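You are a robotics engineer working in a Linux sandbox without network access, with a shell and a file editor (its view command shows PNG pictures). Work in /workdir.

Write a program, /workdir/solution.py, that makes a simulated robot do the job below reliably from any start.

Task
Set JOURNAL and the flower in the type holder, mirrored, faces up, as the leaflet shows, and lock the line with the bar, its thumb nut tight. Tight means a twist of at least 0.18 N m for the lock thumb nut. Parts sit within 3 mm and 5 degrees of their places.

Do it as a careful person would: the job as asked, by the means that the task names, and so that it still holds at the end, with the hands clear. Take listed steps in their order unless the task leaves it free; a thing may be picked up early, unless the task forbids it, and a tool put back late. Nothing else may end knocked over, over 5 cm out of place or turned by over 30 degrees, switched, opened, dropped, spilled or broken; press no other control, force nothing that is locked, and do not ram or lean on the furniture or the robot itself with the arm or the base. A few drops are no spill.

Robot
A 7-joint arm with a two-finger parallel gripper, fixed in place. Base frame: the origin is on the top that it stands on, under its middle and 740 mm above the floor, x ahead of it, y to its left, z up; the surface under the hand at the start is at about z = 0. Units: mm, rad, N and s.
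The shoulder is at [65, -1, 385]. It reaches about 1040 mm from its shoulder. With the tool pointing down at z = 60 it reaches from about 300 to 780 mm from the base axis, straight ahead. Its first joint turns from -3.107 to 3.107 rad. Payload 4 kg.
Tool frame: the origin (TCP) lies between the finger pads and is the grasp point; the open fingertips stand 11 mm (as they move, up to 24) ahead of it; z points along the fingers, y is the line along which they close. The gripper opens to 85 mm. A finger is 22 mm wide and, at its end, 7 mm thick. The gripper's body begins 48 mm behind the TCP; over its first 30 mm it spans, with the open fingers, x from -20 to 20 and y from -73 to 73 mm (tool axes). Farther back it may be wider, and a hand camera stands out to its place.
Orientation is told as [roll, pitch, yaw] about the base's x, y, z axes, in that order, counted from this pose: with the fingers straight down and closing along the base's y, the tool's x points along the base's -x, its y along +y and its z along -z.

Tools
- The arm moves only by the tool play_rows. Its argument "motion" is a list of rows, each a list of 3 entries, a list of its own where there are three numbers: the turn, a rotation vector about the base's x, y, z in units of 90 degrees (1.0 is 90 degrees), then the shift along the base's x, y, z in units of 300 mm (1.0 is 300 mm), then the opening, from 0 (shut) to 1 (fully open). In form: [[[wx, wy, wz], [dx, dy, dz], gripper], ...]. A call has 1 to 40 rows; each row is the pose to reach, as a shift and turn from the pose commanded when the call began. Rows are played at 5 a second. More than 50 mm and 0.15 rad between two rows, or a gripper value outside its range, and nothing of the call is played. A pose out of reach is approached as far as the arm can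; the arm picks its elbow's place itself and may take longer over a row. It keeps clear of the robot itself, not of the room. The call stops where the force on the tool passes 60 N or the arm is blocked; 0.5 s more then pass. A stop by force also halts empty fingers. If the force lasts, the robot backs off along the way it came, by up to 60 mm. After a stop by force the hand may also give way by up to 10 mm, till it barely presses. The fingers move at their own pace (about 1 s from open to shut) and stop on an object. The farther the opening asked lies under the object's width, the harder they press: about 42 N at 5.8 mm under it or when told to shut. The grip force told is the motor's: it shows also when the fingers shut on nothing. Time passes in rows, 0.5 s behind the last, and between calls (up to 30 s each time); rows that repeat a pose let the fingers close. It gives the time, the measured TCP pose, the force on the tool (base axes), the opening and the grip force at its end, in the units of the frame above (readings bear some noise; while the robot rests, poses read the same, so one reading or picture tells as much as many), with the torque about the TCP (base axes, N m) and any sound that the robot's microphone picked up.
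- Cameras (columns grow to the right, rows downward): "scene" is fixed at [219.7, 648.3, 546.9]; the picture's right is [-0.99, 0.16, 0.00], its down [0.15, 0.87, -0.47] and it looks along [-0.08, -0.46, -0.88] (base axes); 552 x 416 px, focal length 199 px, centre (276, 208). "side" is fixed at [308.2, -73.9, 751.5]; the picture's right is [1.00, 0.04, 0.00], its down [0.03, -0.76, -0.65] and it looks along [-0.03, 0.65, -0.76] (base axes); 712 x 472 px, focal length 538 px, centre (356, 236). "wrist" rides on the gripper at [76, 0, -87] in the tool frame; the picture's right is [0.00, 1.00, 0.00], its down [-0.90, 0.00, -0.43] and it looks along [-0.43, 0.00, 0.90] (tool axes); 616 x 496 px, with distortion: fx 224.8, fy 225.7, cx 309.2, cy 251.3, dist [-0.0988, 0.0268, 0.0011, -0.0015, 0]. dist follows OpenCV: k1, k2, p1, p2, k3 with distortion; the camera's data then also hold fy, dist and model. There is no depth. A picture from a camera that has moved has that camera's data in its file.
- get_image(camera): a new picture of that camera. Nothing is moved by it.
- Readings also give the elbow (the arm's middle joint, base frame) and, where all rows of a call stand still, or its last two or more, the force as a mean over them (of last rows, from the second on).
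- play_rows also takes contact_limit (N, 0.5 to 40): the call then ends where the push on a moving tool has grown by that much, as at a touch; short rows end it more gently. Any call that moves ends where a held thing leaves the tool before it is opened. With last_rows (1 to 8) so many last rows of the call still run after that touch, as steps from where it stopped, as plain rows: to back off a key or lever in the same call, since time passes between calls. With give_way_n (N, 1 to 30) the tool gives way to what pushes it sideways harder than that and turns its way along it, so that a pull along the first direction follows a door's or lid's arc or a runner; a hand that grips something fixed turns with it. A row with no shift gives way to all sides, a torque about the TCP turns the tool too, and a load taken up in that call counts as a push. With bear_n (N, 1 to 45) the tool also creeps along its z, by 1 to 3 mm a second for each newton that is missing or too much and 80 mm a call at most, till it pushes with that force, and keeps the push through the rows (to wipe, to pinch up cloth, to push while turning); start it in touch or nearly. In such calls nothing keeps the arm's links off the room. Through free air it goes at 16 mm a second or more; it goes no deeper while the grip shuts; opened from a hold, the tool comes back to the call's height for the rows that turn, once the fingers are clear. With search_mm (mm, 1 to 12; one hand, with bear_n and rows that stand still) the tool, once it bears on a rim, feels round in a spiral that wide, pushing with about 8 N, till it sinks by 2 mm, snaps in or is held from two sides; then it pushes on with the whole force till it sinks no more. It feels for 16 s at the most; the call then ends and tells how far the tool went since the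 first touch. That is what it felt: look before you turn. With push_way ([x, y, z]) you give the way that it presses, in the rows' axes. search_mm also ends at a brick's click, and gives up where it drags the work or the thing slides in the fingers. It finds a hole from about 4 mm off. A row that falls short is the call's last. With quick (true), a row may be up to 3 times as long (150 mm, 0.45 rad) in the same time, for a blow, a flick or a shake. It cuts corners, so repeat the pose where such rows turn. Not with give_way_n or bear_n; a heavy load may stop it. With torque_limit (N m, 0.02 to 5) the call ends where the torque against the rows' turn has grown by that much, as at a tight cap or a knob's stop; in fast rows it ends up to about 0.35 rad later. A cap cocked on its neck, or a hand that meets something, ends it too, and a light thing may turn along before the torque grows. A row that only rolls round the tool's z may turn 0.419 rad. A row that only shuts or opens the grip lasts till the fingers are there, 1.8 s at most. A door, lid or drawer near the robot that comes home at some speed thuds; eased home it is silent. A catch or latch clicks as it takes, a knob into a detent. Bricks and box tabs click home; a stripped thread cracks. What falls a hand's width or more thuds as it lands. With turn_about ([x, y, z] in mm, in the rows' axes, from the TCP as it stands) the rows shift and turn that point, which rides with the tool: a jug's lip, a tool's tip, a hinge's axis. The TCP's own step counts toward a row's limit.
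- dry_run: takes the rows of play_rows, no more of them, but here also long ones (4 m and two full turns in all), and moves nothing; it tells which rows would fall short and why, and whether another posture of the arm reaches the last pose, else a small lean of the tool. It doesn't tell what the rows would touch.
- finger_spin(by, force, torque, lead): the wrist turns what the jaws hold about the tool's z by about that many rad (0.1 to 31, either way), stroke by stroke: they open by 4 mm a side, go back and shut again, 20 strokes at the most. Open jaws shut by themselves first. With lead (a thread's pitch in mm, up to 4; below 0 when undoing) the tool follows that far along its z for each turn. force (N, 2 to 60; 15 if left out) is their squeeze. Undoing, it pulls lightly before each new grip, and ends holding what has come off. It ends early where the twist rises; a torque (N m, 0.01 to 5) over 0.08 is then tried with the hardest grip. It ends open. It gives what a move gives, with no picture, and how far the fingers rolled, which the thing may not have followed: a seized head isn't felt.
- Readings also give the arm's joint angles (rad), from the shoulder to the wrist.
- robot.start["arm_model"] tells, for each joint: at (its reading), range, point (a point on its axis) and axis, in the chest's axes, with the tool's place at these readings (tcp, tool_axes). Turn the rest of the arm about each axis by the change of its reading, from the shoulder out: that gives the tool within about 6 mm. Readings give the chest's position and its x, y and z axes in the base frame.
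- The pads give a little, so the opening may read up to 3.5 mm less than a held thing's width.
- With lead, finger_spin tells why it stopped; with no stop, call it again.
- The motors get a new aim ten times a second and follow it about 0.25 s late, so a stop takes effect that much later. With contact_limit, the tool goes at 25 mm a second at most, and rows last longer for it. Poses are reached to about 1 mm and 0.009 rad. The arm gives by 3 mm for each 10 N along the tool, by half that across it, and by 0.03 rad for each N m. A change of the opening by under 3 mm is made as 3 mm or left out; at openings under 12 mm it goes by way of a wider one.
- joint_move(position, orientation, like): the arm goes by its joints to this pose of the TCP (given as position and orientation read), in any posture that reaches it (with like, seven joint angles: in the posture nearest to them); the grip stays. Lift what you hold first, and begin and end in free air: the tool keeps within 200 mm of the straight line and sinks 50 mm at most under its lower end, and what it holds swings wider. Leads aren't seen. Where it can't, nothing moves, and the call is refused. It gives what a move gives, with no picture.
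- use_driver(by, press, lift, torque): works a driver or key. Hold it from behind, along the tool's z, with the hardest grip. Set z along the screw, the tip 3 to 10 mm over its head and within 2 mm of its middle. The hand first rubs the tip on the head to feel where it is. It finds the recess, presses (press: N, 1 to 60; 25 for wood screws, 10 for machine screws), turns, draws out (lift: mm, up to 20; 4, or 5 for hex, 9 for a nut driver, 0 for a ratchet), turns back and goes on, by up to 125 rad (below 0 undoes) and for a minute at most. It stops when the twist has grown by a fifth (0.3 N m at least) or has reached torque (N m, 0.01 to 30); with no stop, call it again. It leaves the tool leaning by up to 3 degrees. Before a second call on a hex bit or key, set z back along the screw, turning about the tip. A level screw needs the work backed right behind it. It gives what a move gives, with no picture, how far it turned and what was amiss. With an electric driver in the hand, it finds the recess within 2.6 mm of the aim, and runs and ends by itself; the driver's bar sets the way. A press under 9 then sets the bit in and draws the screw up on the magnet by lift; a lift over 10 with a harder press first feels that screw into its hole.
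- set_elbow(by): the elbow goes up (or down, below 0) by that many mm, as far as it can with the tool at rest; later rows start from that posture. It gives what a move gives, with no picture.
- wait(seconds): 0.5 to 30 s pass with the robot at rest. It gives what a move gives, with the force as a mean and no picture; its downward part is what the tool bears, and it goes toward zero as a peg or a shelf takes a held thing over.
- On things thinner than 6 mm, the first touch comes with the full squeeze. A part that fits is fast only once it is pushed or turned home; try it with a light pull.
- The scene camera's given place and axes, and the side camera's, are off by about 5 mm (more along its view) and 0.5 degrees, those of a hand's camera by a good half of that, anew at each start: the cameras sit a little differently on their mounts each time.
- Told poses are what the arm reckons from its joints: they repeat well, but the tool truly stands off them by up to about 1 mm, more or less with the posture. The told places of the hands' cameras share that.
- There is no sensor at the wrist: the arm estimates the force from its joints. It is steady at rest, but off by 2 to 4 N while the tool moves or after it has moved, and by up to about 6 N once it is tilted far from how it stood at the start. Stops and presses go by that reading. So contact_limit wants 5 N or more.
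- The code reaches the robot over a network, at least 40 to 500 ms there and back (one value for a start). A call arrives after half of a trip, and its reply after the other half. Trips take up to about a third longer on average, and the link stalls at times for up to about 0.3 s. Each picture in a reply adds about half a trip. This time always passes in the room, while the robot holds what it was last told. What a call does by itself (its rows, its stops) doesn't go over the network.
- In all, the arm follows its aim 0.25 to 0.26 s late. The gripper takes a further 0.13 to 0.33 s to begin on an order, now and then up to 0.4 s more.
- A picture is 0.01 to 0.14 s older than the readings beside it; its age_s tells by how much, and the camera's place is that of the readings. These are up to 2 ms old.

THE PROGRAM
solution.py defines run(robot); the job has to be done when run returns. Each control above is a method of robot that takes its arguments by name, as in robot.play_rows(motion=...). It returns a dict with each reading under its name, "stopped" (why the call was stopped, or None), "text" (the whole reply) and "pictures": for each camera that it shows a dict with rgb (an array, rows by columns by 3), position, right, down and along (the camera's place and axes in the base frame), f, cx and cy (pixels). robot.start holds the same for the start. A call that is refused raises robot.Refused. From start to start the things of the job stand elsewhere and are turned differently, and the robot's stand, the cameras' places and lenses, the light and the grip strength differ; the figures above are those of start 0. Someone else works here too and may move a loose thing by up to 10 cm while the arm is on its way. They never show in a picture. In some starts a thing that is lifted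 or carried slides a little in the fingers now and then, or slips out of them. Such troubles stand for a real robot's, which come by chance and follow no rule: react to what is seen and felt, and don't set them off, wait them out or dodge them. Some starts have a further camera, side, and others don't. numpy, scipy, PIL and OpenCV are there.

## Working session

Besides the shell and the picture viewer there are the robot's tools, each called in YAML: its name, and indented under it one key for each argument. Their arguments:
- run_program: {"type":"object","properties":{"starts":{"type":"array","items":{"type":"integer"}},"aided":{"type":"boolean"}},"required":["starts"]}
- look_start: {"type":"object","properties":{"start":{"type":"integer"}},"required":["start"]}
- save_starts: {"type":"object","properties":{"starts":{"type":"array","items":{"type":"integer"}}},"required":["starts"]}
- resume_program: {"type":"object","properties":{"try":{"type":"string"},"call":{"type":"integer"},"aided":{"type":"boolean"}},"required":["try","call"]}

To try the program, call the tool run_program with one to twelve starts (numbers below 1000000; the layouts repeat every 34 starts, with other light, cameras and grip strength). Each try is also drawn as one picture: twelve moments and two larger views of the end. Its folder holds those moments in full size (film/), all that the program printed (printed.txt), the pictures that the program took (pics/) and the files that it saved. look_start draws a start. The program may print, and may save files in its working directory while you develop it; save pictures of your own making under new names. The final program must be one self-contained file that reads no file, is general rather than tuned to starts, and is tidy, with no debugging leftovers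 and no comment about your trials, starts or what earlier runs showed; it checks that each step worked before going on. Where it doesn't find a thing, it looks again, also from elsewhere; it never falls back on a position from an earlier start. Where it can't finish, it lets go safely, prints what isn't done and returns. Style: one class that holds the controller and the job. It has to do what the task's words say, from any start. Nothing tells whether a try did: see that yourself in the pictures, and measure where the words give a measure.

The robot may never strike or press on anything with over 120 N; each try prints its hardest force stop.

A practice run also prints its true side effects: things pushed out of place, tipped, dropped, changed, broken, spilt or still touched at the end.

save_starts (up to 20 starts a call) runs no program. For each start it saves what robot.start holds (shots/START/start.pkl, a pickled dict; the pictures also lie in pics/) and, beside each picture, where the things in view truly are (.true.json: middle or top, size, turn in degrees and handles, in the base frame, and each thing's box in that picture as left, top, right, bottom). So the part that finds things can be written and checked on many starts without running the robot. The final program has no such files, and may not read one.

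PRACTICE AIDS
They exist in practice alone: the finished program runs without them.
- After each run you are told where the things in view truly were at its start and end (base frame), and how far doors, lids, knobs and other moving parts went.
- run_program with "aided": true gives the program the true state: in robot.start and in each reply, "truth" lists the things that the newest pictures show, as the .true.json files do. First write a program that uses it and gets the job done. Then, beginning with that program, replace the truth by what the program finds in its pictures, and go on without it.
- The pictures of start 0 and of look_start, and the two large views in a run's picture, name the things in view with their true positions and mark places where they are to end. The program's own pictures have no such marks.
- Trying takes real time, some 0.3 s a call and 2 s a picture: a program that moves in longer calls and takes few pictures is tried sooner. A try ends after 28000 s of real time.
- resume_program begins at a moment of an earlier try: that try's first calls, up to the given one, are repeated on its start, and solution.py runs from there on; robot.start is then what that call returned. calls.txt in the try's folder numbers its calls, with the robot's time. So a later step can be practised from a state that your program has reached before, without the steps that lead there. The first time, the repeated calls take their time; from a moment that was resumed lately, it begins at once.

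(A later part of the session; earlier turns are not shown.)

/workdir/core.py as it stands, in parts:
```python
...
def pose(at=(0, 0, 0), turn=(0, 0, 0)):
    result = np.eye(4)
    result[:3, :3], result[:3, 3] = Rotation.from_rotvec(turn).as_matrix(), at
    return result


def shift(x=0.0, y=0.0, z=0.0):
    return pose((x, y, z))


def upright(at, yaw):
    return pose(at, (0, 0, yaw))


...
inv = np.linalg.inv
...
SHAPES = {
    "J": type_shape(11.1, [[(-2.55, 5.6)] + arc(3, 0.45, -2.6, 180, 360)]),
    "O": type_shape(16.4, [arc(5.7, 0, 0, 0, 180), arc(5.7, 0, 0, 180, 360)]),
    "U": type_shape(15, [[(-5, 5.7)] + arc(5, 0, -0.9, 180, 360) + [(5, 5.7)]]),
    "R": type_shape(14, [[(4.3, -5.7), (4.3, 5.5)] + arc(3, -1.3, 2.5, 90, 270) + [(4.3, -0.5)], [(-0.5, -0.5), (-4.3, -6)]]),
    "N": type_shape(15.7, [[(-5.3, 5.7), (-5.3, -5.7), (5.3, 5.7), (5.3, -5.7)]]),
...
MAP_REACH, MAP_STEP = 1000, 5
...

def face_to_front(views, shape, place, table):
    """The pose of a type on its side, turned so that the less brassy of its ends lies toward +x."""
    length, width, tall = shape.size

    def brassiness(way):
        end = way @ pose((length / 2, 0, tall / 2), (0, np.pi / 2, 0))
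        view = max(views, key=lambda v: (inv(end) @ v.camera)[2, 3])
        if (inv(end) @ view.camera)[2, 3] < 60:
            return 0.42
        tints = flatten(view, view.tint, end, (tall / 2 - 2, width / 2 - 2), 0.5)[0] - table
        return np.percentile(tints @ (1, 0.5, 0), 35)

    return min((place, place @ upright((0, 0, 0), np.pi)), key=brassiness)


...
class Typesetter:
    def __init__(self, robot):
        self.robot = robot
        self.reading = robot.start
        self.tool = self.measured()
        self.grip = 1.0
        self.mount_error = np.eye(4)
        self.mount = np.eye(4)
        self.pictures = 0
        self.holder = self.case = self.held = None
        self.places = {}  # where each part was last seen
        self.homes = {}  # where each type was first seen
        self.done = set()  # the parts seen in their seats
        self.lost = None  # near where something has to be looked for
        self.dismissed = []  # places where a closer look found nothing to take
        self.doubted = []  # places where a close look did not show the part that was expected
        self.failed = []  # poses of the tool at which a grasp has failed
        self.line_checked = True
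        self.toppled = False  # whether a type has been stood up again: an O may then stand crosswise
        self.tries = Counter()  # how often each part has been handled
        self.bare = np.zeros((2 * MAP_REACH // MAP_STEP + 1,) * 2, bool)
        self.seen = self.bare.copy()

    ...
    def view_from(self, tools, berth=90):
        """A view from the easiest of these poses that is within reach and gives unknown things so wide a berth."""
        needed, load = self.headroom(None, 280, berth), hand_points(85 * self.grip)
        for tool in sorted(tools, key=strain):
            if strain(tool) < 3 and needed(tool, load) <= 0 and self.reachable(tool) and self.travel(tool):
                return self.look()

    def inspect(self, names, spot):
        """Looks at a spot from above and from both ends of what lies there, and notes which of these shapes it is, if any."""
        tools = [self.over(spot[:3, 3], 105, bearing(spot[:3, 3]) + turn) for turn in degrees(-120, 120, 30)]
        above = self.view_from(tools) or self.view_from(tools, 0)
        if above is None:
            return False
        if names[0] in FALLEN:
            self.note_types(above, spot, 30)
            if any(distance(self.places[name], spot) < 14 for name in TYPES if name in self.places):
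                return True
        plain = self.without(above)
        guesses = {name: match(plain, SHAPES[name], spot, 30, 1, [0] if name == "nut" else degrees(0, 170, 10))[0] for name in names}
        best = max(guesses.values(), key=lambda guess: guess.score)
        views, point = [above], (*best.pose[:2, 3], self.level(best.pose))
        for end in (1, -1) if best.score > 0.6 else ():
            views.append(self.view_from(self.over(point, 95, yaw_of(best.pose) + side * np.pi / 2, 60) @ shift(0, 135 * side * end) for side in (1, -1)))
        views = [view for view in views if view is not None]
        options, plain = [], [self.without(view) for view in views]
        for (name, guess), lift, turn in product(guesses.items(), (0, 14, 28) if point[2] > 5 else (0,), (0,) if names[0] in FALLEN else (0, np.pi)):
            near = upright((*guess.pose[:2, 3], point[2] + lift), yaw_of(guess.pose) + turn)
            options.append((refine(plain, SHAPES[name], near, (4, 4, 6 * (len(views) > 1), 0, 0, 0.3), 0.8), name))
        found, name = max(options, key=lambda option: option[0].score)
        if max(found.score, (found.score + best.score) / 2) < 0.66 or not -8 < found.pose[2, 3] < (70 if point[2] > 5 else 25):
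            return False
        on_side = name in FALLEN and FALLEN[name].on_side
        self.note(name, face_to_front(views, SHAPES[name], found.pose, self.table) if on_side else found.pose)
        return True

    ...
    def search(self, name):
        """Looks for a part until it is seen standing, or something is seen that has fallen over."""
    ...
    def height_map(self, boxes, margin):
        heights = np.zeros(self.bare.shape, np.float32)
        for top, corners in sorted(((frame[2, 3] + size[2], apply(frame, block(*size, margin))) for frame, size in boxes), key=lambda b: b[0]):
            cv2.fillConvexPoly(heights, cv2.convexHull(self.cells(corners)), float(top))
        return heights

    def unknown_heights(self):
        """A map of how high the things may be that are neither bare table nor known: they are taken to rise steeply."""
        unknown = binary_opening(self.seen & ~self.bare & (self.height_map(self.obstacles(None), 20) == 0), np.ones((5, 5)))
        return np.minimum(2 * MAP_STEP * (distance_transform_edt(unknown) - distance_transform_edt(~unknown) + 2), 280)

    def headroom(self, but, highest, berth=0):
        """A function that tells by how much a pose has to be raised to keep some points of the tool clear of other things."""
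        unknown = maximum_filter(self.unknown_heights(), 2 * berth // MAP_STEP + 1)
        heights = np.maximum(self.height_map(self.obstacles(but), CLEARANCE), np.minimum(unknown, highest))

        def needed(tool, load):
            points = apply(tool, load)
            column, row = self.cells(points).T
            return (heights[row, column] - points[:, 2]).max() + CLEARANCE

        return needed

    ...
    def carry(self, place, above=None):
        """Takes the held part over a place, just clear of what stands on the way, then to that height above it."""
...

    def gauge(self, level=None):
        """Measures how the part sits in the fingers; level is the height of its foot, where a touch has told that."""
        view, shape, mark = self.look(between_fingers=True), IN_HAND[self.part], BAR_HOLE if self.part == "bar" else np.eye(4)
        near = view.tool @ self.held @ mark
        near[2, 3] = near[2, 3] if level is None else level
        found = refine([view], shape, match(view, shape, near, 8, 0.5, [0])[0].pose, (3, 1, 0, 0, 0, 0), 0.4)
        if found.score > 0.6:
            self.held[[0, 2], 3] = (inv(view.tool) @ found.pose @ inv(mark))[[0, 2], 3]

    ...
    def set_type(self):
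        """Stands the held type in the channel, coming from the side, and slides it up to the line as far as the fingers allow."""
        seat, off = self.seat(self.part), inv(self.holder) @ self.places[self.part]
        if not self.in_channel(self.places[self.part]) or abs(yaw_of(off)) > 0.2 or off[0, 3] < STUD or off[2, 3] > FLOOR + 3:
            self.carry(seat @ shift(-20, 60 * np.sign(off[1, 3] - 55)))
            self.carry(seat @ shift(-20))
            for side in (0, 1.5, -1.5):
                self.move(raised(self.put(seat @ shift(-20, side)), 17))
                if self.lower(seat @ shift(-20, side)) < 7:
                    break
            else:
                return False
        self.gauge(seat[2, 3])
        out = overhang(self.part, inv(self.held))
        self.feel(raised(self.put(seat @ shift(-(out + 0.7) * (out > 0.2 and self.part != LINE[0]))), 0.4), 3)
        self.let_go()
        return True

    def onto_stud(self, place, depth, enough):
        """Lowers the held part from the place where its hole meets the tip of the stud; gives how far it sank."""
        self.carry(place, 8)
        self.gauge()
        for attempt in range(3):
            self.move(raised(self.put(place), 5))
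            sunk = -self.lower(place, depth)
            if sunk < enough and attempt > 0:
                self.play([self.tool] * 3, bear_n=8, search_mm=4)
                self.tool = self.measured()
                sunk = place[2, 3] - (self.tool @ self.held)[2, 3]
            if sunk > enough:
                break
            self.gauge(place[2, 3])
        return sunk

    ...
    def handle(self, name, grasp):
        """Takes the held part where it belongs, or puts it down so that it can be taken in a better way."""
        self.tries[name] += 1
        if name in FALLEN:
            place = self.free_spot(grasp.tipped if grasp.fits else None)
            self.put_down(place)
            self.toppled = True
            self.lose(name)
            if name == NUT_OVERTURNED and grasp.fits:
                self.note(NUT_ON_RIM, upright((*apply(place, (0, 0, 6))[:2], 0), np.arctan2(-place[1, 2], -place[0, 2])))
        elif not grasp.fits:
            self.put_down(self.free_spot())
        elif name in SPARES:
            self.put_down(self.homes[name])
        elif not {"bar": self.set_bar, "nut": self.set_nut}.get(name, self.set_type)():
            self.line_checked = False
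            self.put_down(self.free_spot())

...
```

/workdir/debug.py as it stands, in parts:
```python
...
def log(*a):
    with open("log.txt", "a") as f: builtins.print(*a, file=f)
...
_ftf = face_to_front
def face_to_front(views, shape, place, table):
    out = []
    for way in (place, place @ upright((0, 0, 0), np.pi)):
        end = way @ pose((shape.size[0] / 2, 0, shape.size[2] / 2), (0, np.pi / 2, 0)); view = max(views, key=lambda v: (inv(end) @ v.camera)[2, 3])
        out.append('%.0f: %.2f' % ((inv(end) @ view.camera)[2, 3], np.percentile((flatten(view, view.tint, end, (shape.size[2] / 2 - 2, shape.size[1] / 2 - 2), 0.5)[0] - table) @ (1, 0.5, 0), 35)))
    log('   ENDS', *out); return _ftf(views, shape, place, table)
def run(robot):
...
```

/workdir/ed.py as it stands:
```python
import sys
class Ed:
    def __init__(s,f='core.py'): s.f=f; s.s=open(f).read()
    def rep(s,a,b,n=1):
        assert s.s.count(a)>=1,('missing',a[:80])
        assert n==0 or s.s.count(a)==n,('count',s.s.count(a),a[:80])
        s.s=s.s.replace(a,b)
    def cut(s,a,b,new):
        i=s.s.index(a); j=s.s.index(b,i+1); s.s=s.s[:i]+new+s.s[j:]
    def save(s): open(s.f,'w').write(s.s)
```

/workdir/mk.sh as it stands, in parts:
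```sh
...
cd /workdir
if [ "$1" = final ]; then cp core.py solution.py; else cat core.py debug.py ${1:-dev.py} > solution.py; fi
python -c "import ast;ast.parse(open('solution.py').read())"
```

run_program:
  starts: [144,148,149,152,16,147]
  aided: true

```text
start 144: the program ran to its end; ended at 1240 s after 557 calls; force stops 0; side effects: none; picture: runs/037_start144/film.png
truly, at the start (base frame, mm): letter j type middle [748.0, 303.0, 17.0], turned -15.0 degrees; letter o type middle [691.0, 269.0, 17.0], turned -15.0 degrees; letter u type middle [634.0, 234.0, 17.0], turned -15.0 degrees; letter r type middle [736.0, 256.0, 17.0], turned -15.0 degrees; letter n type middle [647.0, 281.0, 17.0], turned -15.0 degrees; letter a type middle [615.0, 339.0, 17.0], turned -15.0 degrees; letter l type middle [603.0, 293.0, 17.0], turned -15.0 degrees; flower type middle [679.0, 222.0, 17.0], turned -15.0 degrees; lock bar middle [419.0, 329.0, 5.0], turned -170.0 degrees; lock thumb nut middle [346.0, 36.0, 6.0], turned -93.0 degrees; leaflet middle [390.0, 531.0, 133.0], turned -4.0 degrees; foil proof board middle [40.0, 436.0, 2.0], turned 6.0 degrees
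truly, at the end (base frame, mm): letter j type middle [482.0, 206.0, 52.0], turned 0.0 degrees; letter o type middle [468.0, 206.0, 52.0], turned 0.0 degrees; letter u type middle [453.0, 206.0, 52.0], turned 0.0 degrees; letter r type middle [438.0, 206.0, 52.0], turned 0.0 degrees; letter n type middle [423.0, 206.0, 52.0], turned 0.0 degrees; letter a type middle [406.0, 206.0, 52.0], turned 0.0 degrees; letter l type middle [391.0, 206.0, 52.0], turned 0.0 degrees; flower type middle [375.0, 206.0, 52.0], turned 0.0 degrees; lock bar middle [334.0, 206.0, 44.0], turned 0.0 degrees; lock thumb nut middle [325.0, 206.0, 55.0], turned -83.0 degrees; letter t type middle [590.0, 247.0, 17.0], turned -15.0 degrees; leaflet middle [403.0, 584.0, 133.0], turned 0.0 degrees; letter d type middle [660.0, 327.0, 17.0], turned -15.0 degrees; type case middle [669.0, 275.0, 6.0], turned -15.0 degrees; foil proof board middle [40.0, 436.0, 2.0], turned 6.0 degrees; letter e type middle [704.0, 315.0, 17.0], turned -15.0 degrees

start 148: the program ran to its end; ended at 1653 s after 858 calls; force stops 1, the hardest at 67 N; side effects: none; picture: runs/037_start148/film.png
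truly, at the start (base frame, mm): letter j type middle [654.0, 123.0, 17.0], turned 5.0 degrees; letter o type middle [612.0, 72.0, 17.0], turned 5.0 degrees; letter u type middle [570.0, 20.0, 17.0], turned 5.0 degrees; letter r type middle [658.0, 75.0, 17.0], turned 5.0 degrees; letter n type middle [566.0, 68.0, 17.0], turned 5.0 degrees; letter a type middle [516.0, 112.0, 17.0], turned 5.0 degrees; letter l type middle [521.0, 64.0, 17.0], turned 5.0 degrees; flower type middle [616.0, 24.0, 17.0], turned 5.0 degrees; lock bar middle [328.0, 81.0, 5.0], turned 56.0 degrees; lock thumb nut middle [291.0, 253.0, 6.0], turned -73.0 degrees; letter t type middle [525.0, 16.0, 17.0], turned 5.0 degrees; letter d type middle [562.0, 116.0, 17.0], turned 5.0 degrees; letter e type middle [608.0, 119.0, 17.0], turned 5.0 degrees; type case middle [589.0, 70.0, 6.0], turned 5.0 degrees
truly, at the end (base frame, mm): letter j type middle [532.0, 207.0, 52.0], turned 0.0 degrees; letter o type middle [518.0, 207.0, 52.0], turned 0.0 degrees; letter u type middle [503.0, 207.0, 52.0], turned 0.0 degrees; letter r type middle [488.0, 207.0, 52.0], turned 0.0 degrees; letter n type middle [473.0, 207.0, 52.0], turned 0.0 degrees; letter a type middle [456.0, 206.0, 52.0], turned 0.0 degrees; letter l type middle [441.0, 206.0, 52.0], turned 0.0 degrees; flower type middle [425.0, 206.0, 52.0], turned 0.0 degrees; lock bar middle [385.0, 206.0, 44.0], turned 0.0 degrees; lock thumb nut middle [375.0, 206.0, 55.0], turned -23.0 degrees; letter d type middle [562.0, 116.0, 17.0], turned 4.0 degrees; letter e type middle [608.0, 119.0, 17.0], turned 5.0 degrees; letter t type middle [527.0, 6.0, 17.0], turned 14.0 degrees; type case middle [589.0, 69.0, 6.0], turned 5.0 degrees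; leaflet middle [539.0, 493.0, 133.0], turned -10.0 degrees; foil proof board middle [90.0, 436.0, 2.0], turned 6.0 degrees

start 149: the program ran to its end; ended at 1142 s after 584 calls; force stops 0; side effects: none; picture: runs/037_start149/film.png
truly, at the start (base frame, mm): letter j type middle [809.0, 135.0, 17.0], turned -36.0 degrees; letter o type middle [744.0, 124.0, 17.0], turned -36.0 degrees; letter u type middle [678.0, 112.0, 17.0], turned -36.0 degrees; letter r type middle [781.0, 96.0, 17.0], turned -36.0 degrees; letter n type middle [707.0, 151.0, 17.0], turned -36.0 degrees; letter a type middle [698.0, 217.0, 17.0], turned -36.0 degrees; letter l type middle [670.0, 178.0, 17.0], turned -36.0 degrees; flower type middle [715.0, 85.0, 17.0], turned -36.0 degrees; lock bar middle [275.0, 313.0, 5.0], turned -46.0 degrees; lock thumb nut middle [239.0, 51.0, 6.0], turned -1.0 degrees; leaflet middle [544.0, 489.0, 133.0], turned -5.0 degrees; foil proof board middle [90.0, 386.0, 2.0], turned 6.0 degrees
truly, at the end (base frame, mm): letter j type middle [532.0, 157.0, 52.0], turned 0.0 degrees; letter o type middle [518.0, 156.0, 52.0], turned 0.0 degrees; letter u type middle [502.0, 157.0, 52.0], turned 0.0 degrees; letter r type middle [488.0, 157.0, 52.0], turned 0.0 degrees; letter n type middle [473.0, 157.0, 52.0], turned 0.0 degrees; letter a type middle [456.0, 157.0, 52.0], turned 0.0 degrees; letter l type middle [441.0, 157.0, 52.0], turned 0.0 degrees; flower type middle [425.0, 157.0, 52.0], turned -180.0 degrees; lock bar middle [385.0, 156.0, 44.0], turned 0.0 degrees; lock thumb nut middle [375.0, 156.0, 55.0], turned -44.0 degrees; letter t type middle [641.0, 140.0, 17.0], turned -36.0 degrees; leaflet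 middle [544.0, 489.0, 133.0], turned -5.0 degrees; type case middle [725.0, 137.0, 6.0], turned -36.0 degrees; letter d type middle [735.0, 190.0, 17.0], turned -36.0 degrees; foil proof board middle [90.0, 386.0, 2.0], turned 6.0 degrees; letter e type middle [772.0, 162.0, 17.0], turned -36.0 degrees

start 152: the program ran to its end; ended at 1167 s after 517 calls; force stops 0; side effects: none; picture: runs/037_start152/film.png
truly, at the start (base frame, mm): letter j type middle [759.0, -101.0, 17.0], turned 24.0 degrees; letter o type middle [737.0, -164.0, 17.0], turned 24.0 degrees; letter u type middle [714.0, -226.0, 17.0], turned 24.0 degrees; letter r type middle [779.0, -145.0, 17.0], turned 24.0 degrees; letter n type middle [694.0, -182.0, 17.0], turned 24.0 degrees; letter a type middle [633.0, -157.0, 17.0], turned 24.0 degrees; letter l type middle [652.0, -201.0, 17.0], turned 24.0 degrees; flower type middle [756.0, -208.0, 17.0], turned 24.0 degrees; lock bar middle [532.0, -135.0, 5.0], turned 48.0 degrees; lock thumb nut middle [260.0, -91.0, 6.0], turned -42.0 degrees; letter t type middle [672.0, -245.0, 17.0], turned 24.0 degrees
truly, at the end (base frame, mm): letter j type middle [632.0, -44.0, 52.0], turned -1.0 degrees; letter o type middle [618.0, -44.0, 52.0], turned -1.0 degrees; letter u type middle [602.0, -44.0, 52.0], turned 0.0 degrees; letter r type middle [588.0, -43.0, 52.0], turned 0.0 degrees; letter n type middle [573.0, -44.0, 52.0], turned 0.0 degrees; letter a type middle [556.0, -43.0, 52.0], turned 0.0 degrees; letter l type middle [541.0, -44.0, 52.0], turned 1.0 degrees; flower type middle [525.0, -44.0, 52.0], turned 0.0 degrees; lock bar middle [485.0, -44.0, 44.0], turned 0.0 degrees; lock thumb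 nut middle [475.0, -44.0, 55.0], turned 25.0 degrees; letter d type middle [675.0, -138.0, 17.0], turned 24.0 degrees; letter e type middle [716.0, -120.0, 17.0], turned 26.0 degrees; letter t type middle [672.0, -245.0, 17.0], turned 24.0 degrees; type case middle [716.0, -173.0, 6.0], turned 24.0 degrees; leaflet middle [677.0, 280.0, 133.0], turned 7.0 degrees; foil proof board middle [190.0, 186.0, 2.0], turned 6.0 degrees

start 16: the program ran to its end; ended at 1055 s after 536 calls; force stops 1, the hardest at 62 N; side effects: none; picture: runs/037_start16/film.png
truly, at the start (base frame, mm): letter j type middle [759.0, -101.0, 17.0], turned 24.0 degrees; letter o type middle [737.0, -164.0, 17.0], turned 24.0 degrees; letter u type middle [714.0, -226.0, 17.0], turned 24.0 degrees; letter r type middle [779.0, -145.0, 17.0], turned 24.0 degrees; letter n type middle [694.0, -182.0, 17.0], turned 24.0 degrees; letter a type middle [633.0, -157.0, 17.0], turned 24.0 degrees; letter l type middle [652.0, -201.0, 17.0], turned 24.0 degrees; flower type middle [756.0, -208.0, 17.0], turned 24.0 degrees; lock bar middle [532.0, -135.0, 5.0], turned 48.0 degrees; lock thumb nut middle [260.0, -91.0, 6.0], turned -42.0 degrees; leaflet middle [677.0, 280.0, 133.0], turned 7.0 degrees
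truly, at the end (base frame, mm): letter j type middle [632.0, -44.0, 52.0], turned 0.0 degrees; letter o type middle [618.0, -44.0, 52.0], turned 0.0 degrees; letter u type middle [603.0, -44.0, 52.0], turned 0.0 degrees; letter r type middle [588.0, -44.0, 52.0], turned 0.0 degrees; letter n type middle [573.0, -43.0, 52.0], turned 0.0 degrees; letter a type middle [556.0, -44.0, 52.0], turned 0.0 degrees; letter l type middle [540.0, -44.0, 52.0], turned 0.0 degrees; flower type middle [525.0, -44.0, 52.0], turned 0.0 degrees; lock bar middle [485.0, -44.0, 44.0], turned 0.0 degrees; lock thumb nut middle [475.0, -44.0, 55.0], turned 26.0 degrees; letter d type middle [675.0, -138.0, 17.0], turned 24.0 degrees; letter e type middle [717.0, -120.0, 17.0], turned 24.0 degrees; letter t type middle [672.0, -245.0, 17.0], turned 24.0 degrees; type case middle [716.0, -173.0, 6.0], turned 24.0 degrees; leaflet middle [677.0, 280.0, 133.0], turned 7.0 degrees; foil proof board middle [190.0, 186.0, 2.0], turned 6.0 degrees

start 147: the program ran to its end; ended at 944 s after 568 calls; force stops 0; side effects: none; picture: runs/037_start147/film.png
truly, at the start (base frame, mm): letter j type middle [509.0, 593.0, 17.0], turned 40.0 degrees; letter o type middle [504.0, 527.0, 17.0], turned 40.0 degrees; letter u type middle [499.0, 460.0, 17.0], turned 40.0 degrees; letter r type middle [539.0, 556.0, 17.0], turned 40.0 degrees; letter n type middle [469.0, 497.0, 17.0], turned 40.0 degrees; letter a type middle [402.0, 505.0, 17.0], turned 40.0 degrees; letter l type middle [433.0, 468.0, 17.0], turned 40.0 degrees; flower type middle [535.0, 490.0, 17.0], turned 40.0 degrees; lock bar middle [359.0, 340.0, 5.0], turned -81.0 degrees; lock thumb nut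 middle [244.0, 204.0, 6.0], turned -63.0 degrees; leaflet middle [102.0, 517.0, 133.0], turned 34.0 degrees; letter d type middle [438.0, 534.0, 17.0], turned 40.0 degrees; letter t type middle [464.0, 431.0, 17.0], turned 40.0 degrees; letter e type middle [473.0, 564.0, 17.0], turned 40.0 degrees; foil proof board middle [-139.0, 266.0, 2.0], turned 51.0 degrees; type case middle [486.0, 512.0, 6.0], turned 40.0 degrees
truly, at the end (base frame, mm): letter j type middle [337.0, 416.0, 52.0], turned 45.0 degrees; letter o type middle [327.0, 406.0, 52.0], turned 45.0 degrees; letter u type middle [316.0, 395.0, 52.0], turned 45.0 degrees; letter r type middle [305.0, 385.0, 52.0], turned 45.0 degrees; letter n type middle [295.0, 374.0, 52.0], turned -135.0 degrees; letter a type middle [283.0, 362.0, 52.0], turned 45.0 degrees; letter l type middle [273.0, 352.0, 52.0], turned 45.0 degrees; flower type middle [261.0, 341.0, 52.0], turned -135.0 degrees; lock bar middle [233.0, 312.0, 45.0], turned 45.0 degrees; lock thumb nut middle [59.0, 110.0, 6.0], turned 27.0 degrees; letter d type middle [438.0, 534.0, 17.0], turned 40.0 degrees; letter e type middle [473.0, 564.0, 17.0], turned 40.0 degrees; type case middle [486.0, 512.0, 6.0], turned 40.0 degrees; letter t type middle [465.0, 430.0, 17.0], turned 39.0 degrees; leaflet middle [102.0, 517.0, 133.0], turned 34.0 degrees
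Stopped: the nut was not found.
Not in place: nut.
```

```bash
cd /workdir && python summ.py 037; cat runs/037*/printed.txt
```

```text
037_start16 J:Sp O:p U:p!iSpgiSpgSp R:p N:p!iSpgiSpgSpd5 A:p!iSpgSp L:p flo:p bar:p!iSpgiSpgiSp[-20.2] nut:iSpg[0.0]p[-5.1]ttttttttttttttTtT | END [] cpu 102 
037_start144 J:Sp O:p U:p!Spp R:p!iSpgiSpgSp N:pp A:p!SpgB!iSpgiSpgiSpgSp L:p!iSpg!iSpgSp flo:p!Sxx?Sp bar:p[-19.7] nut:p[-5.2]ttttttttttttttTT | END [] cpu 108 
037_start147 J:Sp!iSpgSpp O:pp U:pR!Sp[2.0] R:p[2.6] N:p!Sp!iSpgiSpg!iSpgSp A:p L:p flo:p!iSpgiSpg[2.4]Sp!iSpgiSpg[2.4]Sp(-1.63,-0.08)d1 bar:p(-1.76,0.29)[-19.9] nut:p!iiid4 | END ['nut'] cpu 142 
037_start148 J:Sp O:p U:p R:xx?Sp!Sp!iSpgiSpgiSpgiSpgiSpgiSpgiSpgiSpgiSpgiSpgiSpgiSpgiSpgiSpgiSpgiSpgiSpgiSpgSp N:p A:p!iSpg[-6.0]iSpgiSpgiSpg[10.2]iSpgiSpg[1.9]iSpgiSpgiSpgSp L:p!Sp flo:p bar:p[-20.7] nut:p(-0.48,2.89)[-2.1]ttttttttttttttTtT | END [] cpu 247 
037_start149 J:Sp!iSpgiSpgSpd1 O:p U:p R:p!iSpgSp!Spgp N:p A:p!iSpgp L:p flo:p!iSpgiSpgSp!Sp!Sp bar:p!iSp!iSp[-19.8] nut:iSpg!iSp[-5.0]ttttttttttttttTT | END [] cpu 109 
037_start152 J:SpR!iSpgiSpgSp[9.0][9.0][9.1]gSp O:p U:p R:p!iSpgiSpgSp!iSpgiSpgSp N:p A:p L:p flo:p!Sp[-3.1]p bar:p[-20.1] nut:iSpg[0.5]p[-4.9]ttttttttttttttTT | END [] cpu 101 
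Stopped: the nut was not found.
Not in place: nut.
```

```bash
cd /workdir && c() { sed 's/ e\[[^]]*\]//; s/ el \[[^]]*\]//; s/; the commanded pose.*//' | cut -c1-${1:-230}; }; for s in 144 148 16; do echo "== $s"; f=runs/037_start$s/log.txt; for n in $(grep -n "blocked\|passed\|over 60\|hardest" $f | grep -v " dry " | cut -d: -f1 | head -1); do sed -n "$((n-9)),$((n+3))p" $f | c 260; done; done; echo; sed -n '/===== R/,/===== N/p' runs/037_start148/log.txt | grep "PLAN\|INSPECT\|FREE\|ENDS" | c 200 | sed -n 1,40p
```

```text
== 144
   PLAN A (0.0 0.0 36.2|90.0 t0.0) STAGE
227 400s  travel [380.9, 241.1, 111.2] F [-0.1, 0.9, 1.5] o 32.6 0.1 j 0.0 -0.0 0.4 j7 0.9 
228 pic 49 sight
   SIGHT A True [0.85, 0.92] (-13.2 59.2 0.0|0.0 t0.0) TRUE (-12.5 59.0 0.0|-0.0 t0.0) tilt 0
229 403s  feel<pick [381.4, 265.0, 76.1] F [-1.4, 2.4, 0.7] o 32.6 0.1 j 0.0 -0.0 0.4 j7 0.9 
230 406s  feel<pick [381.3, 265.1, 36.3] F [1.2, 1.7, 1.0] o 32.6 0.1 j 0.0 -0.0 0.3 j7 0.9 
231 408s  set_grip<pick [381.3, 265.0, 36.4] F [1.5, 1.8, 1.3] o 17.6 32.6 j 0.0 -0.0 0.3 j7 0.9 
   FREE_SPOT (-109.5 134.0 0.0|30.0 t0.0) (285.0 340.0 36.2|120.0 t0.0)
233 409s  carry<put_down [359.3, 282.0, 46.2] F [0.6, 1.0, -0.7] o 17.6 32.4 j -0.0 0.0 0.3 j7 0.9 
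234 412s  carry<put_down [366.8, 306.5, 41.1] F [1.1, 0.9, -2.6] o 17.6 32.2 j 0.2 0.1 1.8 j7 0.8 ['the wrist leant on something, up to 31 N', 'stopped in row 10: the arm was blocked
FAKE drop A (-35.0 71.1 21.3|1.8 t56.8)
235 414s  carry<put_down [367.1, 306.2, 40.9] F [1.2, 0.9, -2.3] o 38.4 0.0 j 0.2 0.1 1.8 j7 0.8 
236 415s  carry<put_down [369.9, 319.5, 49.7] F [1.6, 0.4, -2.7] o 38.4 0.0 j 0.2 0.1 1.9 j7 0.8 ['the wrist leant on something, up to 5 N']
== 148
===== A
   PLAN A (-3.3 0.0 36.2|0.0 t0.0) fits
492 819s  travel [487.8, 109.2, 116.5] F [-0.6, 1.9, 0.9] o 32.7 0.0 j 0.2 -0.3 0.6 j7 0.1 
493 pic 80 sight
   SIGHT A True [0.91, 0.94] (71.3 -94.4 4.9|5.5 t0.0) TRUE (71.4 -94.5 4.9|6.0 t0.0) tilt 0
494 822s  feel<pick [512.5, 112.4, 81.3] F [0.3, 0.4, 3.1] o 32.7 0.1 j 0.2 -0.3 0.5 j7 0.1 
495 824s  feel<pick [512.8, 111.9, 41.7] F [0.7, -0.1, 1.7] o 32.7 0.1 j 0.2 -0.3 0.4 j7 0.1 
496 826s  set_grip<pick [512.8, 111.9, 41.8] F [0.7, -0.2, 2.0] o 16.8 29.9 j 0.2 -0.3 0.4 j7 0.1 
497 827s  carry<set_type [490.3, 121.2, 61.7] F [-0.2, 0.9, 0.5] o 16.8 30.3 j 0.2 -0.3 0.4 j7 0.1 
498 830s  carry<set_type [513.4, 93.7, 74.4] F [-4.5, 0.2, -2.2] o 16.8 30.3 j -0.4 -0.5 1.6 j7 0.6 ['stopped in row 13: the force on the tool passed its limit at 67 N (the readings are from after the stop)
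FAKE drop A (57.2 -79.6 65.0|20.2 t76.7)
499 832s  carry<set_type [512.9, 95.0, 74.5] F [-4.5, 1.9, 1.6] o 38.1 0.0 j -0.4 -0.5 1.6 j7 0.6 
500 833s  carry<set_type [518.6, 81.6, 77.3] F [-4.4, 0.8, 0.0] o 38.1 0.0 j -0.4 -0.5 1.7 j7 0.6 
== 16
236 393s  travel [607.0, -169.6, 116.1] F [0.3, 0.2, 0.7] o 32.7 0.0 j -0.1 0.1 0.8 j7 0.7 
237 pic 45 sight
   SIGHT A True [0.89, 0.94] (87.8 -112.5 5.0|24.1 t0.0) TRUE (88.2 -112.7 5.0|24.0 t0.0) tilt 0
238 396s  feel<pick [629.6, -158.0, 81.2] F [-0.1, -0.3, 1.7] o 32.7 0.1 j -0.1 0.1 0.8 j7 0.6 
239 398s  feel<pick [629.9, -157.9, 41.0] F [-1.2, -0.1, 1.5] o 32.7 0.1 j -0.1 0.1 0.8 j7 0.6 
240 400s  set_grip<pick [629.9, -157.9, 41.2] F [-0.8, 0.3, 1.8] o 16.7 35.0 j -0.1 0.1 0.8 j7 0.6 
241 402s  carry<set_type [573.6, -127.1, 62.6] F [1.5, -0.2, -0.5] o 16.7 34.5 j -0.0 0.0 0.6 j7 0.4 
242 404s  carry<set_type [577.6, -111.9, 81.0] F [-4.6, -8.1, 56.2] o 16.7 34.7 j 0.7 0.3 0.8 j7 -0.3 
FAKE drop A (32.6 -91.1 34.4|8.1 t59.2)
243 405s  carry<set_type [580.2, -117.3, 85.4] F [0.6, 1.7, 5.5] o 36.5 0.7 j 0.7 0.3 0.8 j7 -0.3 ['stopped in row 1: the force on the tool passed its limit at 62 N (the readings are from after the stop)
244 406s  carry<set_type [578.8, -105.8, 92.8] F [-0.3, 0.9, 2.5] o 38.9 0.2 j 0.7 0.3 0.8 j7 -0.3 
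245 409s  travel<check_line [533.5, -44.4, 148.9] F [-0.1, 0.5, 1.5] o 38.9 0.1 j 0.2 -0.1 0.7 j7 0.2 
246 pic 46 check_line

   PLAN R (-5.0 0.0 36.2|0.0 t0.0) fits
   PLAN R (-2.1 0.0 37.9|0.0 t11.5) fits
   PLAN R (-4.4 0.0 36.7|0.0 t2.9) fits
   PLAN R (-7.0 0.0 38.5|0.0 t31.5) fits
   ENDS 124: 0.51 125: 0.83
   INSPECT True [0.97, 0.95, 0.9, 0.88] ('type', (21, 11, 17)) ('(92.8 -77.6 4.9|8.0 t0.0)', 'TRUE letter r type(93.4 -80.5 4.9|-16.0 t0.0) tilt 90 top 19.0')
   PLAN ('type', (21, 11, 17)) (0.0 0.0 35.3|0.0 t0.0) ROUGH
   FREE_SPOT (-24.4 -296.5 -0.1|-15.0 t0.0) (420.0 -90.0 35.3|-15.0 t0.0)
   ENDS -7: 0.41 -14: 0.42
   INSPECT True [0.96, 0.96, 0.96, 0.96] ('type', (21, 15, 17)) ('(-24.5 -295.6 -0.1|165.5 t0.0)', 'TRUE letter r type(-23.4 -295.5 -0.1|-15.0 t0.0) tilt 90 top 14.0')
   PLAN ('type', (21, 15, 17)) (0.0 0.0 26.8|180.0 t0.0) STAGE
   FREE_SPOT (-24.4 -296.5 -0.1|75.0 t0.0) (420.0 -90.0 26.8|-105.0 t0.0)
   ENDS 122: 0.58 -11: 0.42
   INSPECT True [0.96, 0.96, 0.95, 0.95] ('type', (21, 17, 13)) ('(-26.1 -296.7 -0.1|-104.7 t0.0)', 'TRUE letter r type(-25.4 -296.5 -0.1|-105.0 t0.0) tilt 90 top 14.0')
   PLAN ('type', (21, 17, 13)) (0.0 0.0 26.7|90.0 t0.0) STAGE
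   FREE_SPOT (-24.4 -296.5 -0.1|-15.0 t0.0) (420.0 -90.0 26.7|75.0 t0.0)
   ENDS -7: 0.39 -14: 0.41
   INSPECT True [0.96, 0.96, 0.96, 0.96] ('type', (21, 15, 17)) ('(-25.8 -295.2 -0.1|165.2 t0.0)', 'TRUE letter r type(-25.4 -295.5 -0.1|-15.0 t0.0) tilt 90 top 14.0')
   PLAN ('type', (21, 15, 17)) (0.0 0.0 26.8|180.0 t0.0) STAGE
   FREE_SPOT (-24.4 -296.5 -0.1|75.0 t0.0) (420.0 -90.0 26.8|-105.0 t0.0)
   ENDS 124: 0.59 -10: 0.44
   INSPECT True [0.97, 0.96, 0.96, 0.95] ('type', (21, 17, 13)) ('(-25.6 -296.6 -0.1|-104.3 t0.0)', 'TRUE letter r type(-25.4 -296.5 -0.1|-105.0 t0.0) tilt 90 top 14.0')
   PLAN ('type', (21, 17, 13)) (0.0 0.0 26.7|90.0 t0.0) STAGE
   FREE_SPOT (-24.4 -296.5 -0.1|-15.0 t0.0) (420.0 -90.0 26.7|75.0 t0.0)
   ENDS -7: 0.40 -14: 0.43
   INSPECT True [0.96, 0.96, 0.96, 0.96] ('type', (21, 15, 17)) ('(-25.3 -295.1 -0.1|165.7 t0.0)', 'TRUE letter r type(-24.4 -295.5 -0.1|-15.0 t0.0) tilt 90 top 14.0')
   PLAN ('type', (21, 15, 17)) (0.0 0.0 26.8|180.0 t0.0) STAGE
   FREE_SPOT (-24.4 -296.5 -0.1|75.0 t0.0) (420.0 -90.0 26.8|-105.0 t0.0)
   ENDS 126: 0.58 -11: 0.42
   INSPECT True [0.97, 0.96, 0.96, 0.95] ('type', (21, 17, 13)) ('(-25.2 -296.8 -0.1|-104.3 t0.0)', 'TRUE letter r type(-24.4 -296.5 -0.1|-105.0 t0.0) tilt 90 top 14.0')
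   PLAN ('type', (21, 17, 13)) (0.0 0.0 26.7|90.0 t0.0) STAGE
   FREE_SPOT (-24.4 -296.5 -0.1|-15.0 t0.0) (420.0 -90.0 26.7|75.0 t0.0)
   ENDS -7: 0.40 -14: 0.45
   INSPECT True [0.96, 0.96, 0.96, 0.96] ('type', (21, 15, 17)) ('(-25.0 -295.7 -0.1|166.3 t0.0)', 'TRUE letter r type(-24.4 -295.5 -0.1|-15.0 t0.0) tilt 90 top 14.0')
   PLAN ('type', (21, 15, 17)) (0.0 0.0 26.8|180.0 t0.0) STAGE
   FREE_SPOT (-24.4 -296.5 -0.1|75.0 t0.0) (420.0 -90.0 26.8|-105.0 t0.0)
   ENDS 125: 0.60 -11: 0.43
   INSPECT True [0.96, 0.96, 0.96, 0.95] ('type', (21, 17, 13)) ('(-24.8 -296.7 -0.1|-105.0 t0.0)', 'TRUE letter r type(-24.4 -296.5 -0.1|-105.0 t0.0) tilt 90 top 14.0')
   PLAN ('type', (21, 17, 13)) (0.0 0.0 26.7|90.0 t0.0) STAGE
   FREE_SPOT (-24.4 -296.5 -0.1|-15.0 t0.0) (420.0 -90.0 26.7|75.0 t0.0)
```

```bash
cd /workdir && python - <<'E'
import glob,re,collections
for f in sorted(glob.glob('runs/0*/log.txt')):
    both=[];one=[];none=0
    for l in open(f):
        m=re.search(r'ENDS (-?\d+): ([-\d.]+) (-?\d+): ([-\d.]+)',l)
        if m:
            a,x,b,y=map(float,m.groups())
            if a>=60 and b>=60: both.append('%.2f/%.2f'%tuple(sorted((x,y))))
            elif a>=60 or b>=60: one.append(x if a>=60 else y)
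            else: none+=1
    if both or one or none: print(f[5:-8],' '.join(both[:7]),'| one',one[:8],'| none',none)
E
```

```text
017_start3 0.28/0.61 0.38/0.62 0.37/0.62 | one [0.39, 0.4] | none 0
017_start4 0.35/0.59 0.56/0.95 0.33/0.61 | one [] | none 0
017_start6 0.30/0.56 0.26/0.58 0.39/0.59 0.35/0.58 | one [] | none 0
020_start122 0.07/0.60 | one [] | none 0
021_start125 0.38/0.60 0.37/0.60 0.28/0.59 0.38/0.59 0.34/0.59 0.41/0.59 0.40/0.60 | one [0.27] | none 0
021_start126 0.33/0.60 0.37/0.59 0.38/0.59 0.36/0.60 0.10/0.60 0.09/0.60 0.39/0.61 | one [0.31] | none 0
021_start127 0.34/0.61 0.30/1.02 0.39/0.61 | one [] | none 0
021_start129 0.23/0.61 0.29/0.61 0.30/0.60 0.37/0.61 0.33/0.62 | one [] | none 0
035_start142 0.34/0.59 0.35/0.58 0.31/0.59 0.39/0.59 0.01/0.45 | one [0.6, 0.41, 0.12, 0.6] | none 1
035_start143 0.09/0.44 | one [0.61] | none 3
035_start147 0.39/0.59 | one [0.6, 0.6, 0.6, 0.53, 0.6] | none 0
035_start150  | one [0.59, 0.38] | none 0
035_start152 0.28/0.59 | one [0.6, 0.53, 0.59, 0.6, 0.6, 0.6, 0.6, 0.6] | none 2
037_start144 0.42/0.60 0.38/0.62 0.12/0.60 0.10/0.61 | one [0.61] | none 2
037_start147 0.38/0.61 0.37/0.60 | one [0.59, 0.43, 0.6, 0.6, 0.39] | none 0
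037_start148 0.51/0.83 0.30/0.60 | one [0.58, 0.59, 0.58, 0.6, 0.58, 0.58, 0.59, 0.6] | none 14
037_start149 0.21/0.60 0.39/0.62 0.37/0.61 0.32/0.60 | one [0.46] | none 0
037_start152 0.39/0.59 0.40/0.59 0.38/0.59 | one [0.29, 0.6] | none 0
037_start16 0.35/0.60 | one [0.34, 0.39, 0.38] | none 0
```

```bash
cd /workdir && python - <<'E'
from ed import Ed
e=Ed()
e.rep('''def face_to_front(views, shape, place, table):
    """The pose of a type on its side, turned so that the less brassy of its ends lies toward +x."""''','''def face_to_front(views, shape, place, table, like):
    """The pose of a type on its side with the less brassy of its ends toward +x; in doubt, the one turned like another pose."""''')
e.rep("            return 0.42\n","            return 0.5\n")
e.rep('''    return min((place, place @ upright((0, 0, 0), np.pi)), key=brassiness)''','''    return min((place, place @ upright((0, 0, 0), np.pi)), key=lambda way: brassiness(way) - 0.02 * way[:3, 0] @ like[:3, 0])''')
e.rep("face_to_front(views, SHAPES[name], found.pose, self.table)","face_to_front(views, SHAPES[name], found.pose, self.table, self.laid)")
e.rep('''        self.dismissed = []  #''','''        self.laid = np.eye(4)  # how a fallen part was last put down
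        self.dismissed = []  #''')
e.rep('''            self.toppled = True
''','''            self.toppled, self.laid = True, place
''')
e.rep('''        unknown = maximum_filter(self.unknown_heights(), 2 * berth // MAP_STEP + 1)
''','''        unknown = self.unknown_heights()
        behind = self.height_map([(self.holder @ shift(0, 400), (1200, 600, 1))], 0) > 0
        unknown = np.maximum(unknown, maximum_filter(unknown * behind, 2 * berth // MAP_STEP + 1))
''')
e.rep('''        """A function that tells by how much a pose has to be raised to keep some points of the tool clear of other things."""''',
'''        """A function that tells by how much a pose has to be raised to keep some points of the tool clear of other things.

        The berth is kept from what stands behind the holder: the leaflet leans out over the table.
        """''')
e.rep('''"""A view from the easiest of these poses that is within reach and gives unknown things so wide a berth."""''','''"""A view from the easiest of these poses that is within reach and clear of other things."""''')
e.rep('''        self.carry(place, 8)
        self.gauge()
''','''        self.carry_beside(place)
        self.carry(place, 8)
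        self.gauge()
''')
e.rep('''            self.carry(seat @ shift(-20, 60 * np.sign(off[1, 3] - 55)))
''','''            self.carry_beside(seat @ shift(-20), 55)
''')
e.rep('''    def gauge(self, level=None):''','''    def carry_beside(self, place, divide=0):
        """Takes the held part, low over the table, to the holder's side near a place; to the far side if it lay beyond the divide."""
        side = np.sign((inv(self.holder) @ self.places[self.part])[1, 3] - divide)
        self.carry(shift(*62 * side * self.holder[:3, 1]) @ place)

    def gauge(self, level=None):''')
e.save()
e=Ed('debug.py')
e.rep("def face_to_front(views, shape, place, table):","def face_to_front(views, shape, place, table, like):")
e.rep("_ftf(views, shape, place, table)","_ftf(views, shape, place, table, like)")
e.save()
E
grep -n "def height_map" -A6 core.py; grep -n "def cells" -A2 core.py; grep -h "left the tool" runs/0[23]*/log.txt | grep -v FAKE | sed 's/^[0-9]* [0-9]*s  \([a-z_<]*\) \(\[[^]]*\]\).*stopped in row \([0-9]*\).*/\1 \2 \3/' | tail -40
```

```text
906:    def height_map(self, boxes, margin):
907-        heights = np.zeros(self.bare.shape, np.float32)
908-        for top, corners in sorted(((frame[2, 3] + size[2], apply(frame, block(*size, margin))) for frame, size in boxes), key=lambda b: b[0]):
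909-            cv2.fillConvexPoly(heights, cv2.convexHull(self.cells(corners)), float(top))
910-        return heights
911-
912-    def unknown_heights(self):
903:    def cells(points):
904-        return np.round((np.clip(points[:, :2], -MAP_REACH, MAP_REACH) + MAP_REACH) / MAP_STEP).astype(np.int32)
905-
travel<carry [382.2, 315.8, 101.7] 5
travel<carry [599.8, 151.7, 57.8] 5
travel<carry [474.1, 141.8, 97.6] 15
travel<carry [557.4, 277.5, 57.8] 5
travel<ftravel [733.8, 227.1, 76.9] 5
travel<ftravel [726.7, 206.5, 76.5] 5
travel<ftravel [506.3, 253.1, 109.6] 6
travel<ftravel [518.8, 169.8, 76.0] 4
travel<ftravel [444.8, 191.5, 74.7] 12
travel<ftravel [640.6, 270.6, 88.5] 5
travel<ftravel [415.1, 390.0, 58.2] 10
travel<ftravel [344.1, 322.6, 52.7] 23
carry<onto_stud [413.0, 74.8, 96.6] 6
carry<set_type [618.0, 214.4, 74.7] 5
carry<onto_stud [238.4, 256.4, 102.1] 4
carry<put_down [203.1, 156.2, 88.2] 4
carry<onto_stud [328.6, 275.9, 95.9] 4
carry<put_down [351.2, 286.0, 43.9] 5
carry<set_type [143.4, 427.2, 74.9] 12
carry<put_down [140.3, 234.5, 81.7] 4
carry<put_down [200.0, 152.7, 88.9] 4
carry<onto_stud [190.6, 337.2, 93.4] 4
carry<onto_stud [245.9, 228.1, 97.7] 4
carry<onto_stud [266.3, 228.8, 98.2] 5
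carry<onto_stud [379.3, 154.7, 96.4] 13
carry<onto_stud [349.9, 194.7, 100.3] 10
carry<put_down [545.0, 84.8, 40.9] 4
carry<set_type [381.6, 265.9, 62.2] 12
carry<put_down [396.6, 289.2, 45.3] 4
carry<set_type [422.0, 442.6, 75.6] 5
carry<put_down [491.9, 267.6, 44.9] 3
carry<set_type [421.3, 269.0, 62.0] 5
carry<set_type [486.0, 133.1, 76.1] 5
carry<set_type [462.2, 96.3, 61.3] 21
carry<set_type [432.2, 216.8, 74.9] 14
carry<set_type [472.7, 42.3, 62.0] 5
carry<set_type [422.5, 79.1, 61.8] 8
carry<onto_stud [303.2, 193.8, 101.8] 4
carry<put_down [410.7, 22.9, 38.1] 9
carry<set_type [527.3, -190.1, 62.4] 6
```

```bash
cd /workdir && ls && cat mk.sh && wc -l core.py
```

```text
all.pkl
core.py
core_v1.py
core_v2.py
core_v3.py
core_v4.py
core_v5.py
core_v6.py
crop.py
data.py
debug.py
dev.py
dev_drops.py
dev_nut.py
dev_overturn.py
dv.py
e1.py
ed.py
exp.py
fitmodel.py
geo.py
hl.sh
lib0.py
mk.sh
mkexp.py
mont.py
pics
runs
shots
show.py
solution.py
start0
summ.py
t1.py
t10.py
t2.py
t3.py
t4.py
t5.py
t6.py
t7.py
t8.py
t9.py
t_a.py
t_bar.py
t_bar2.py
t_bar3.py
t_map.py
t_nut.py
t_rim.py
trip.pkl
v
vis.py
#!/bin/bash
cd /workdir
if [ "$1" = final ]; then cp core.py solution.py; else cat core.py debug.py ${1:-dev.py} > solution.py; fi
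python -c "import ast;ast.parse(open('solution.py').read())"
1264 core.py
```

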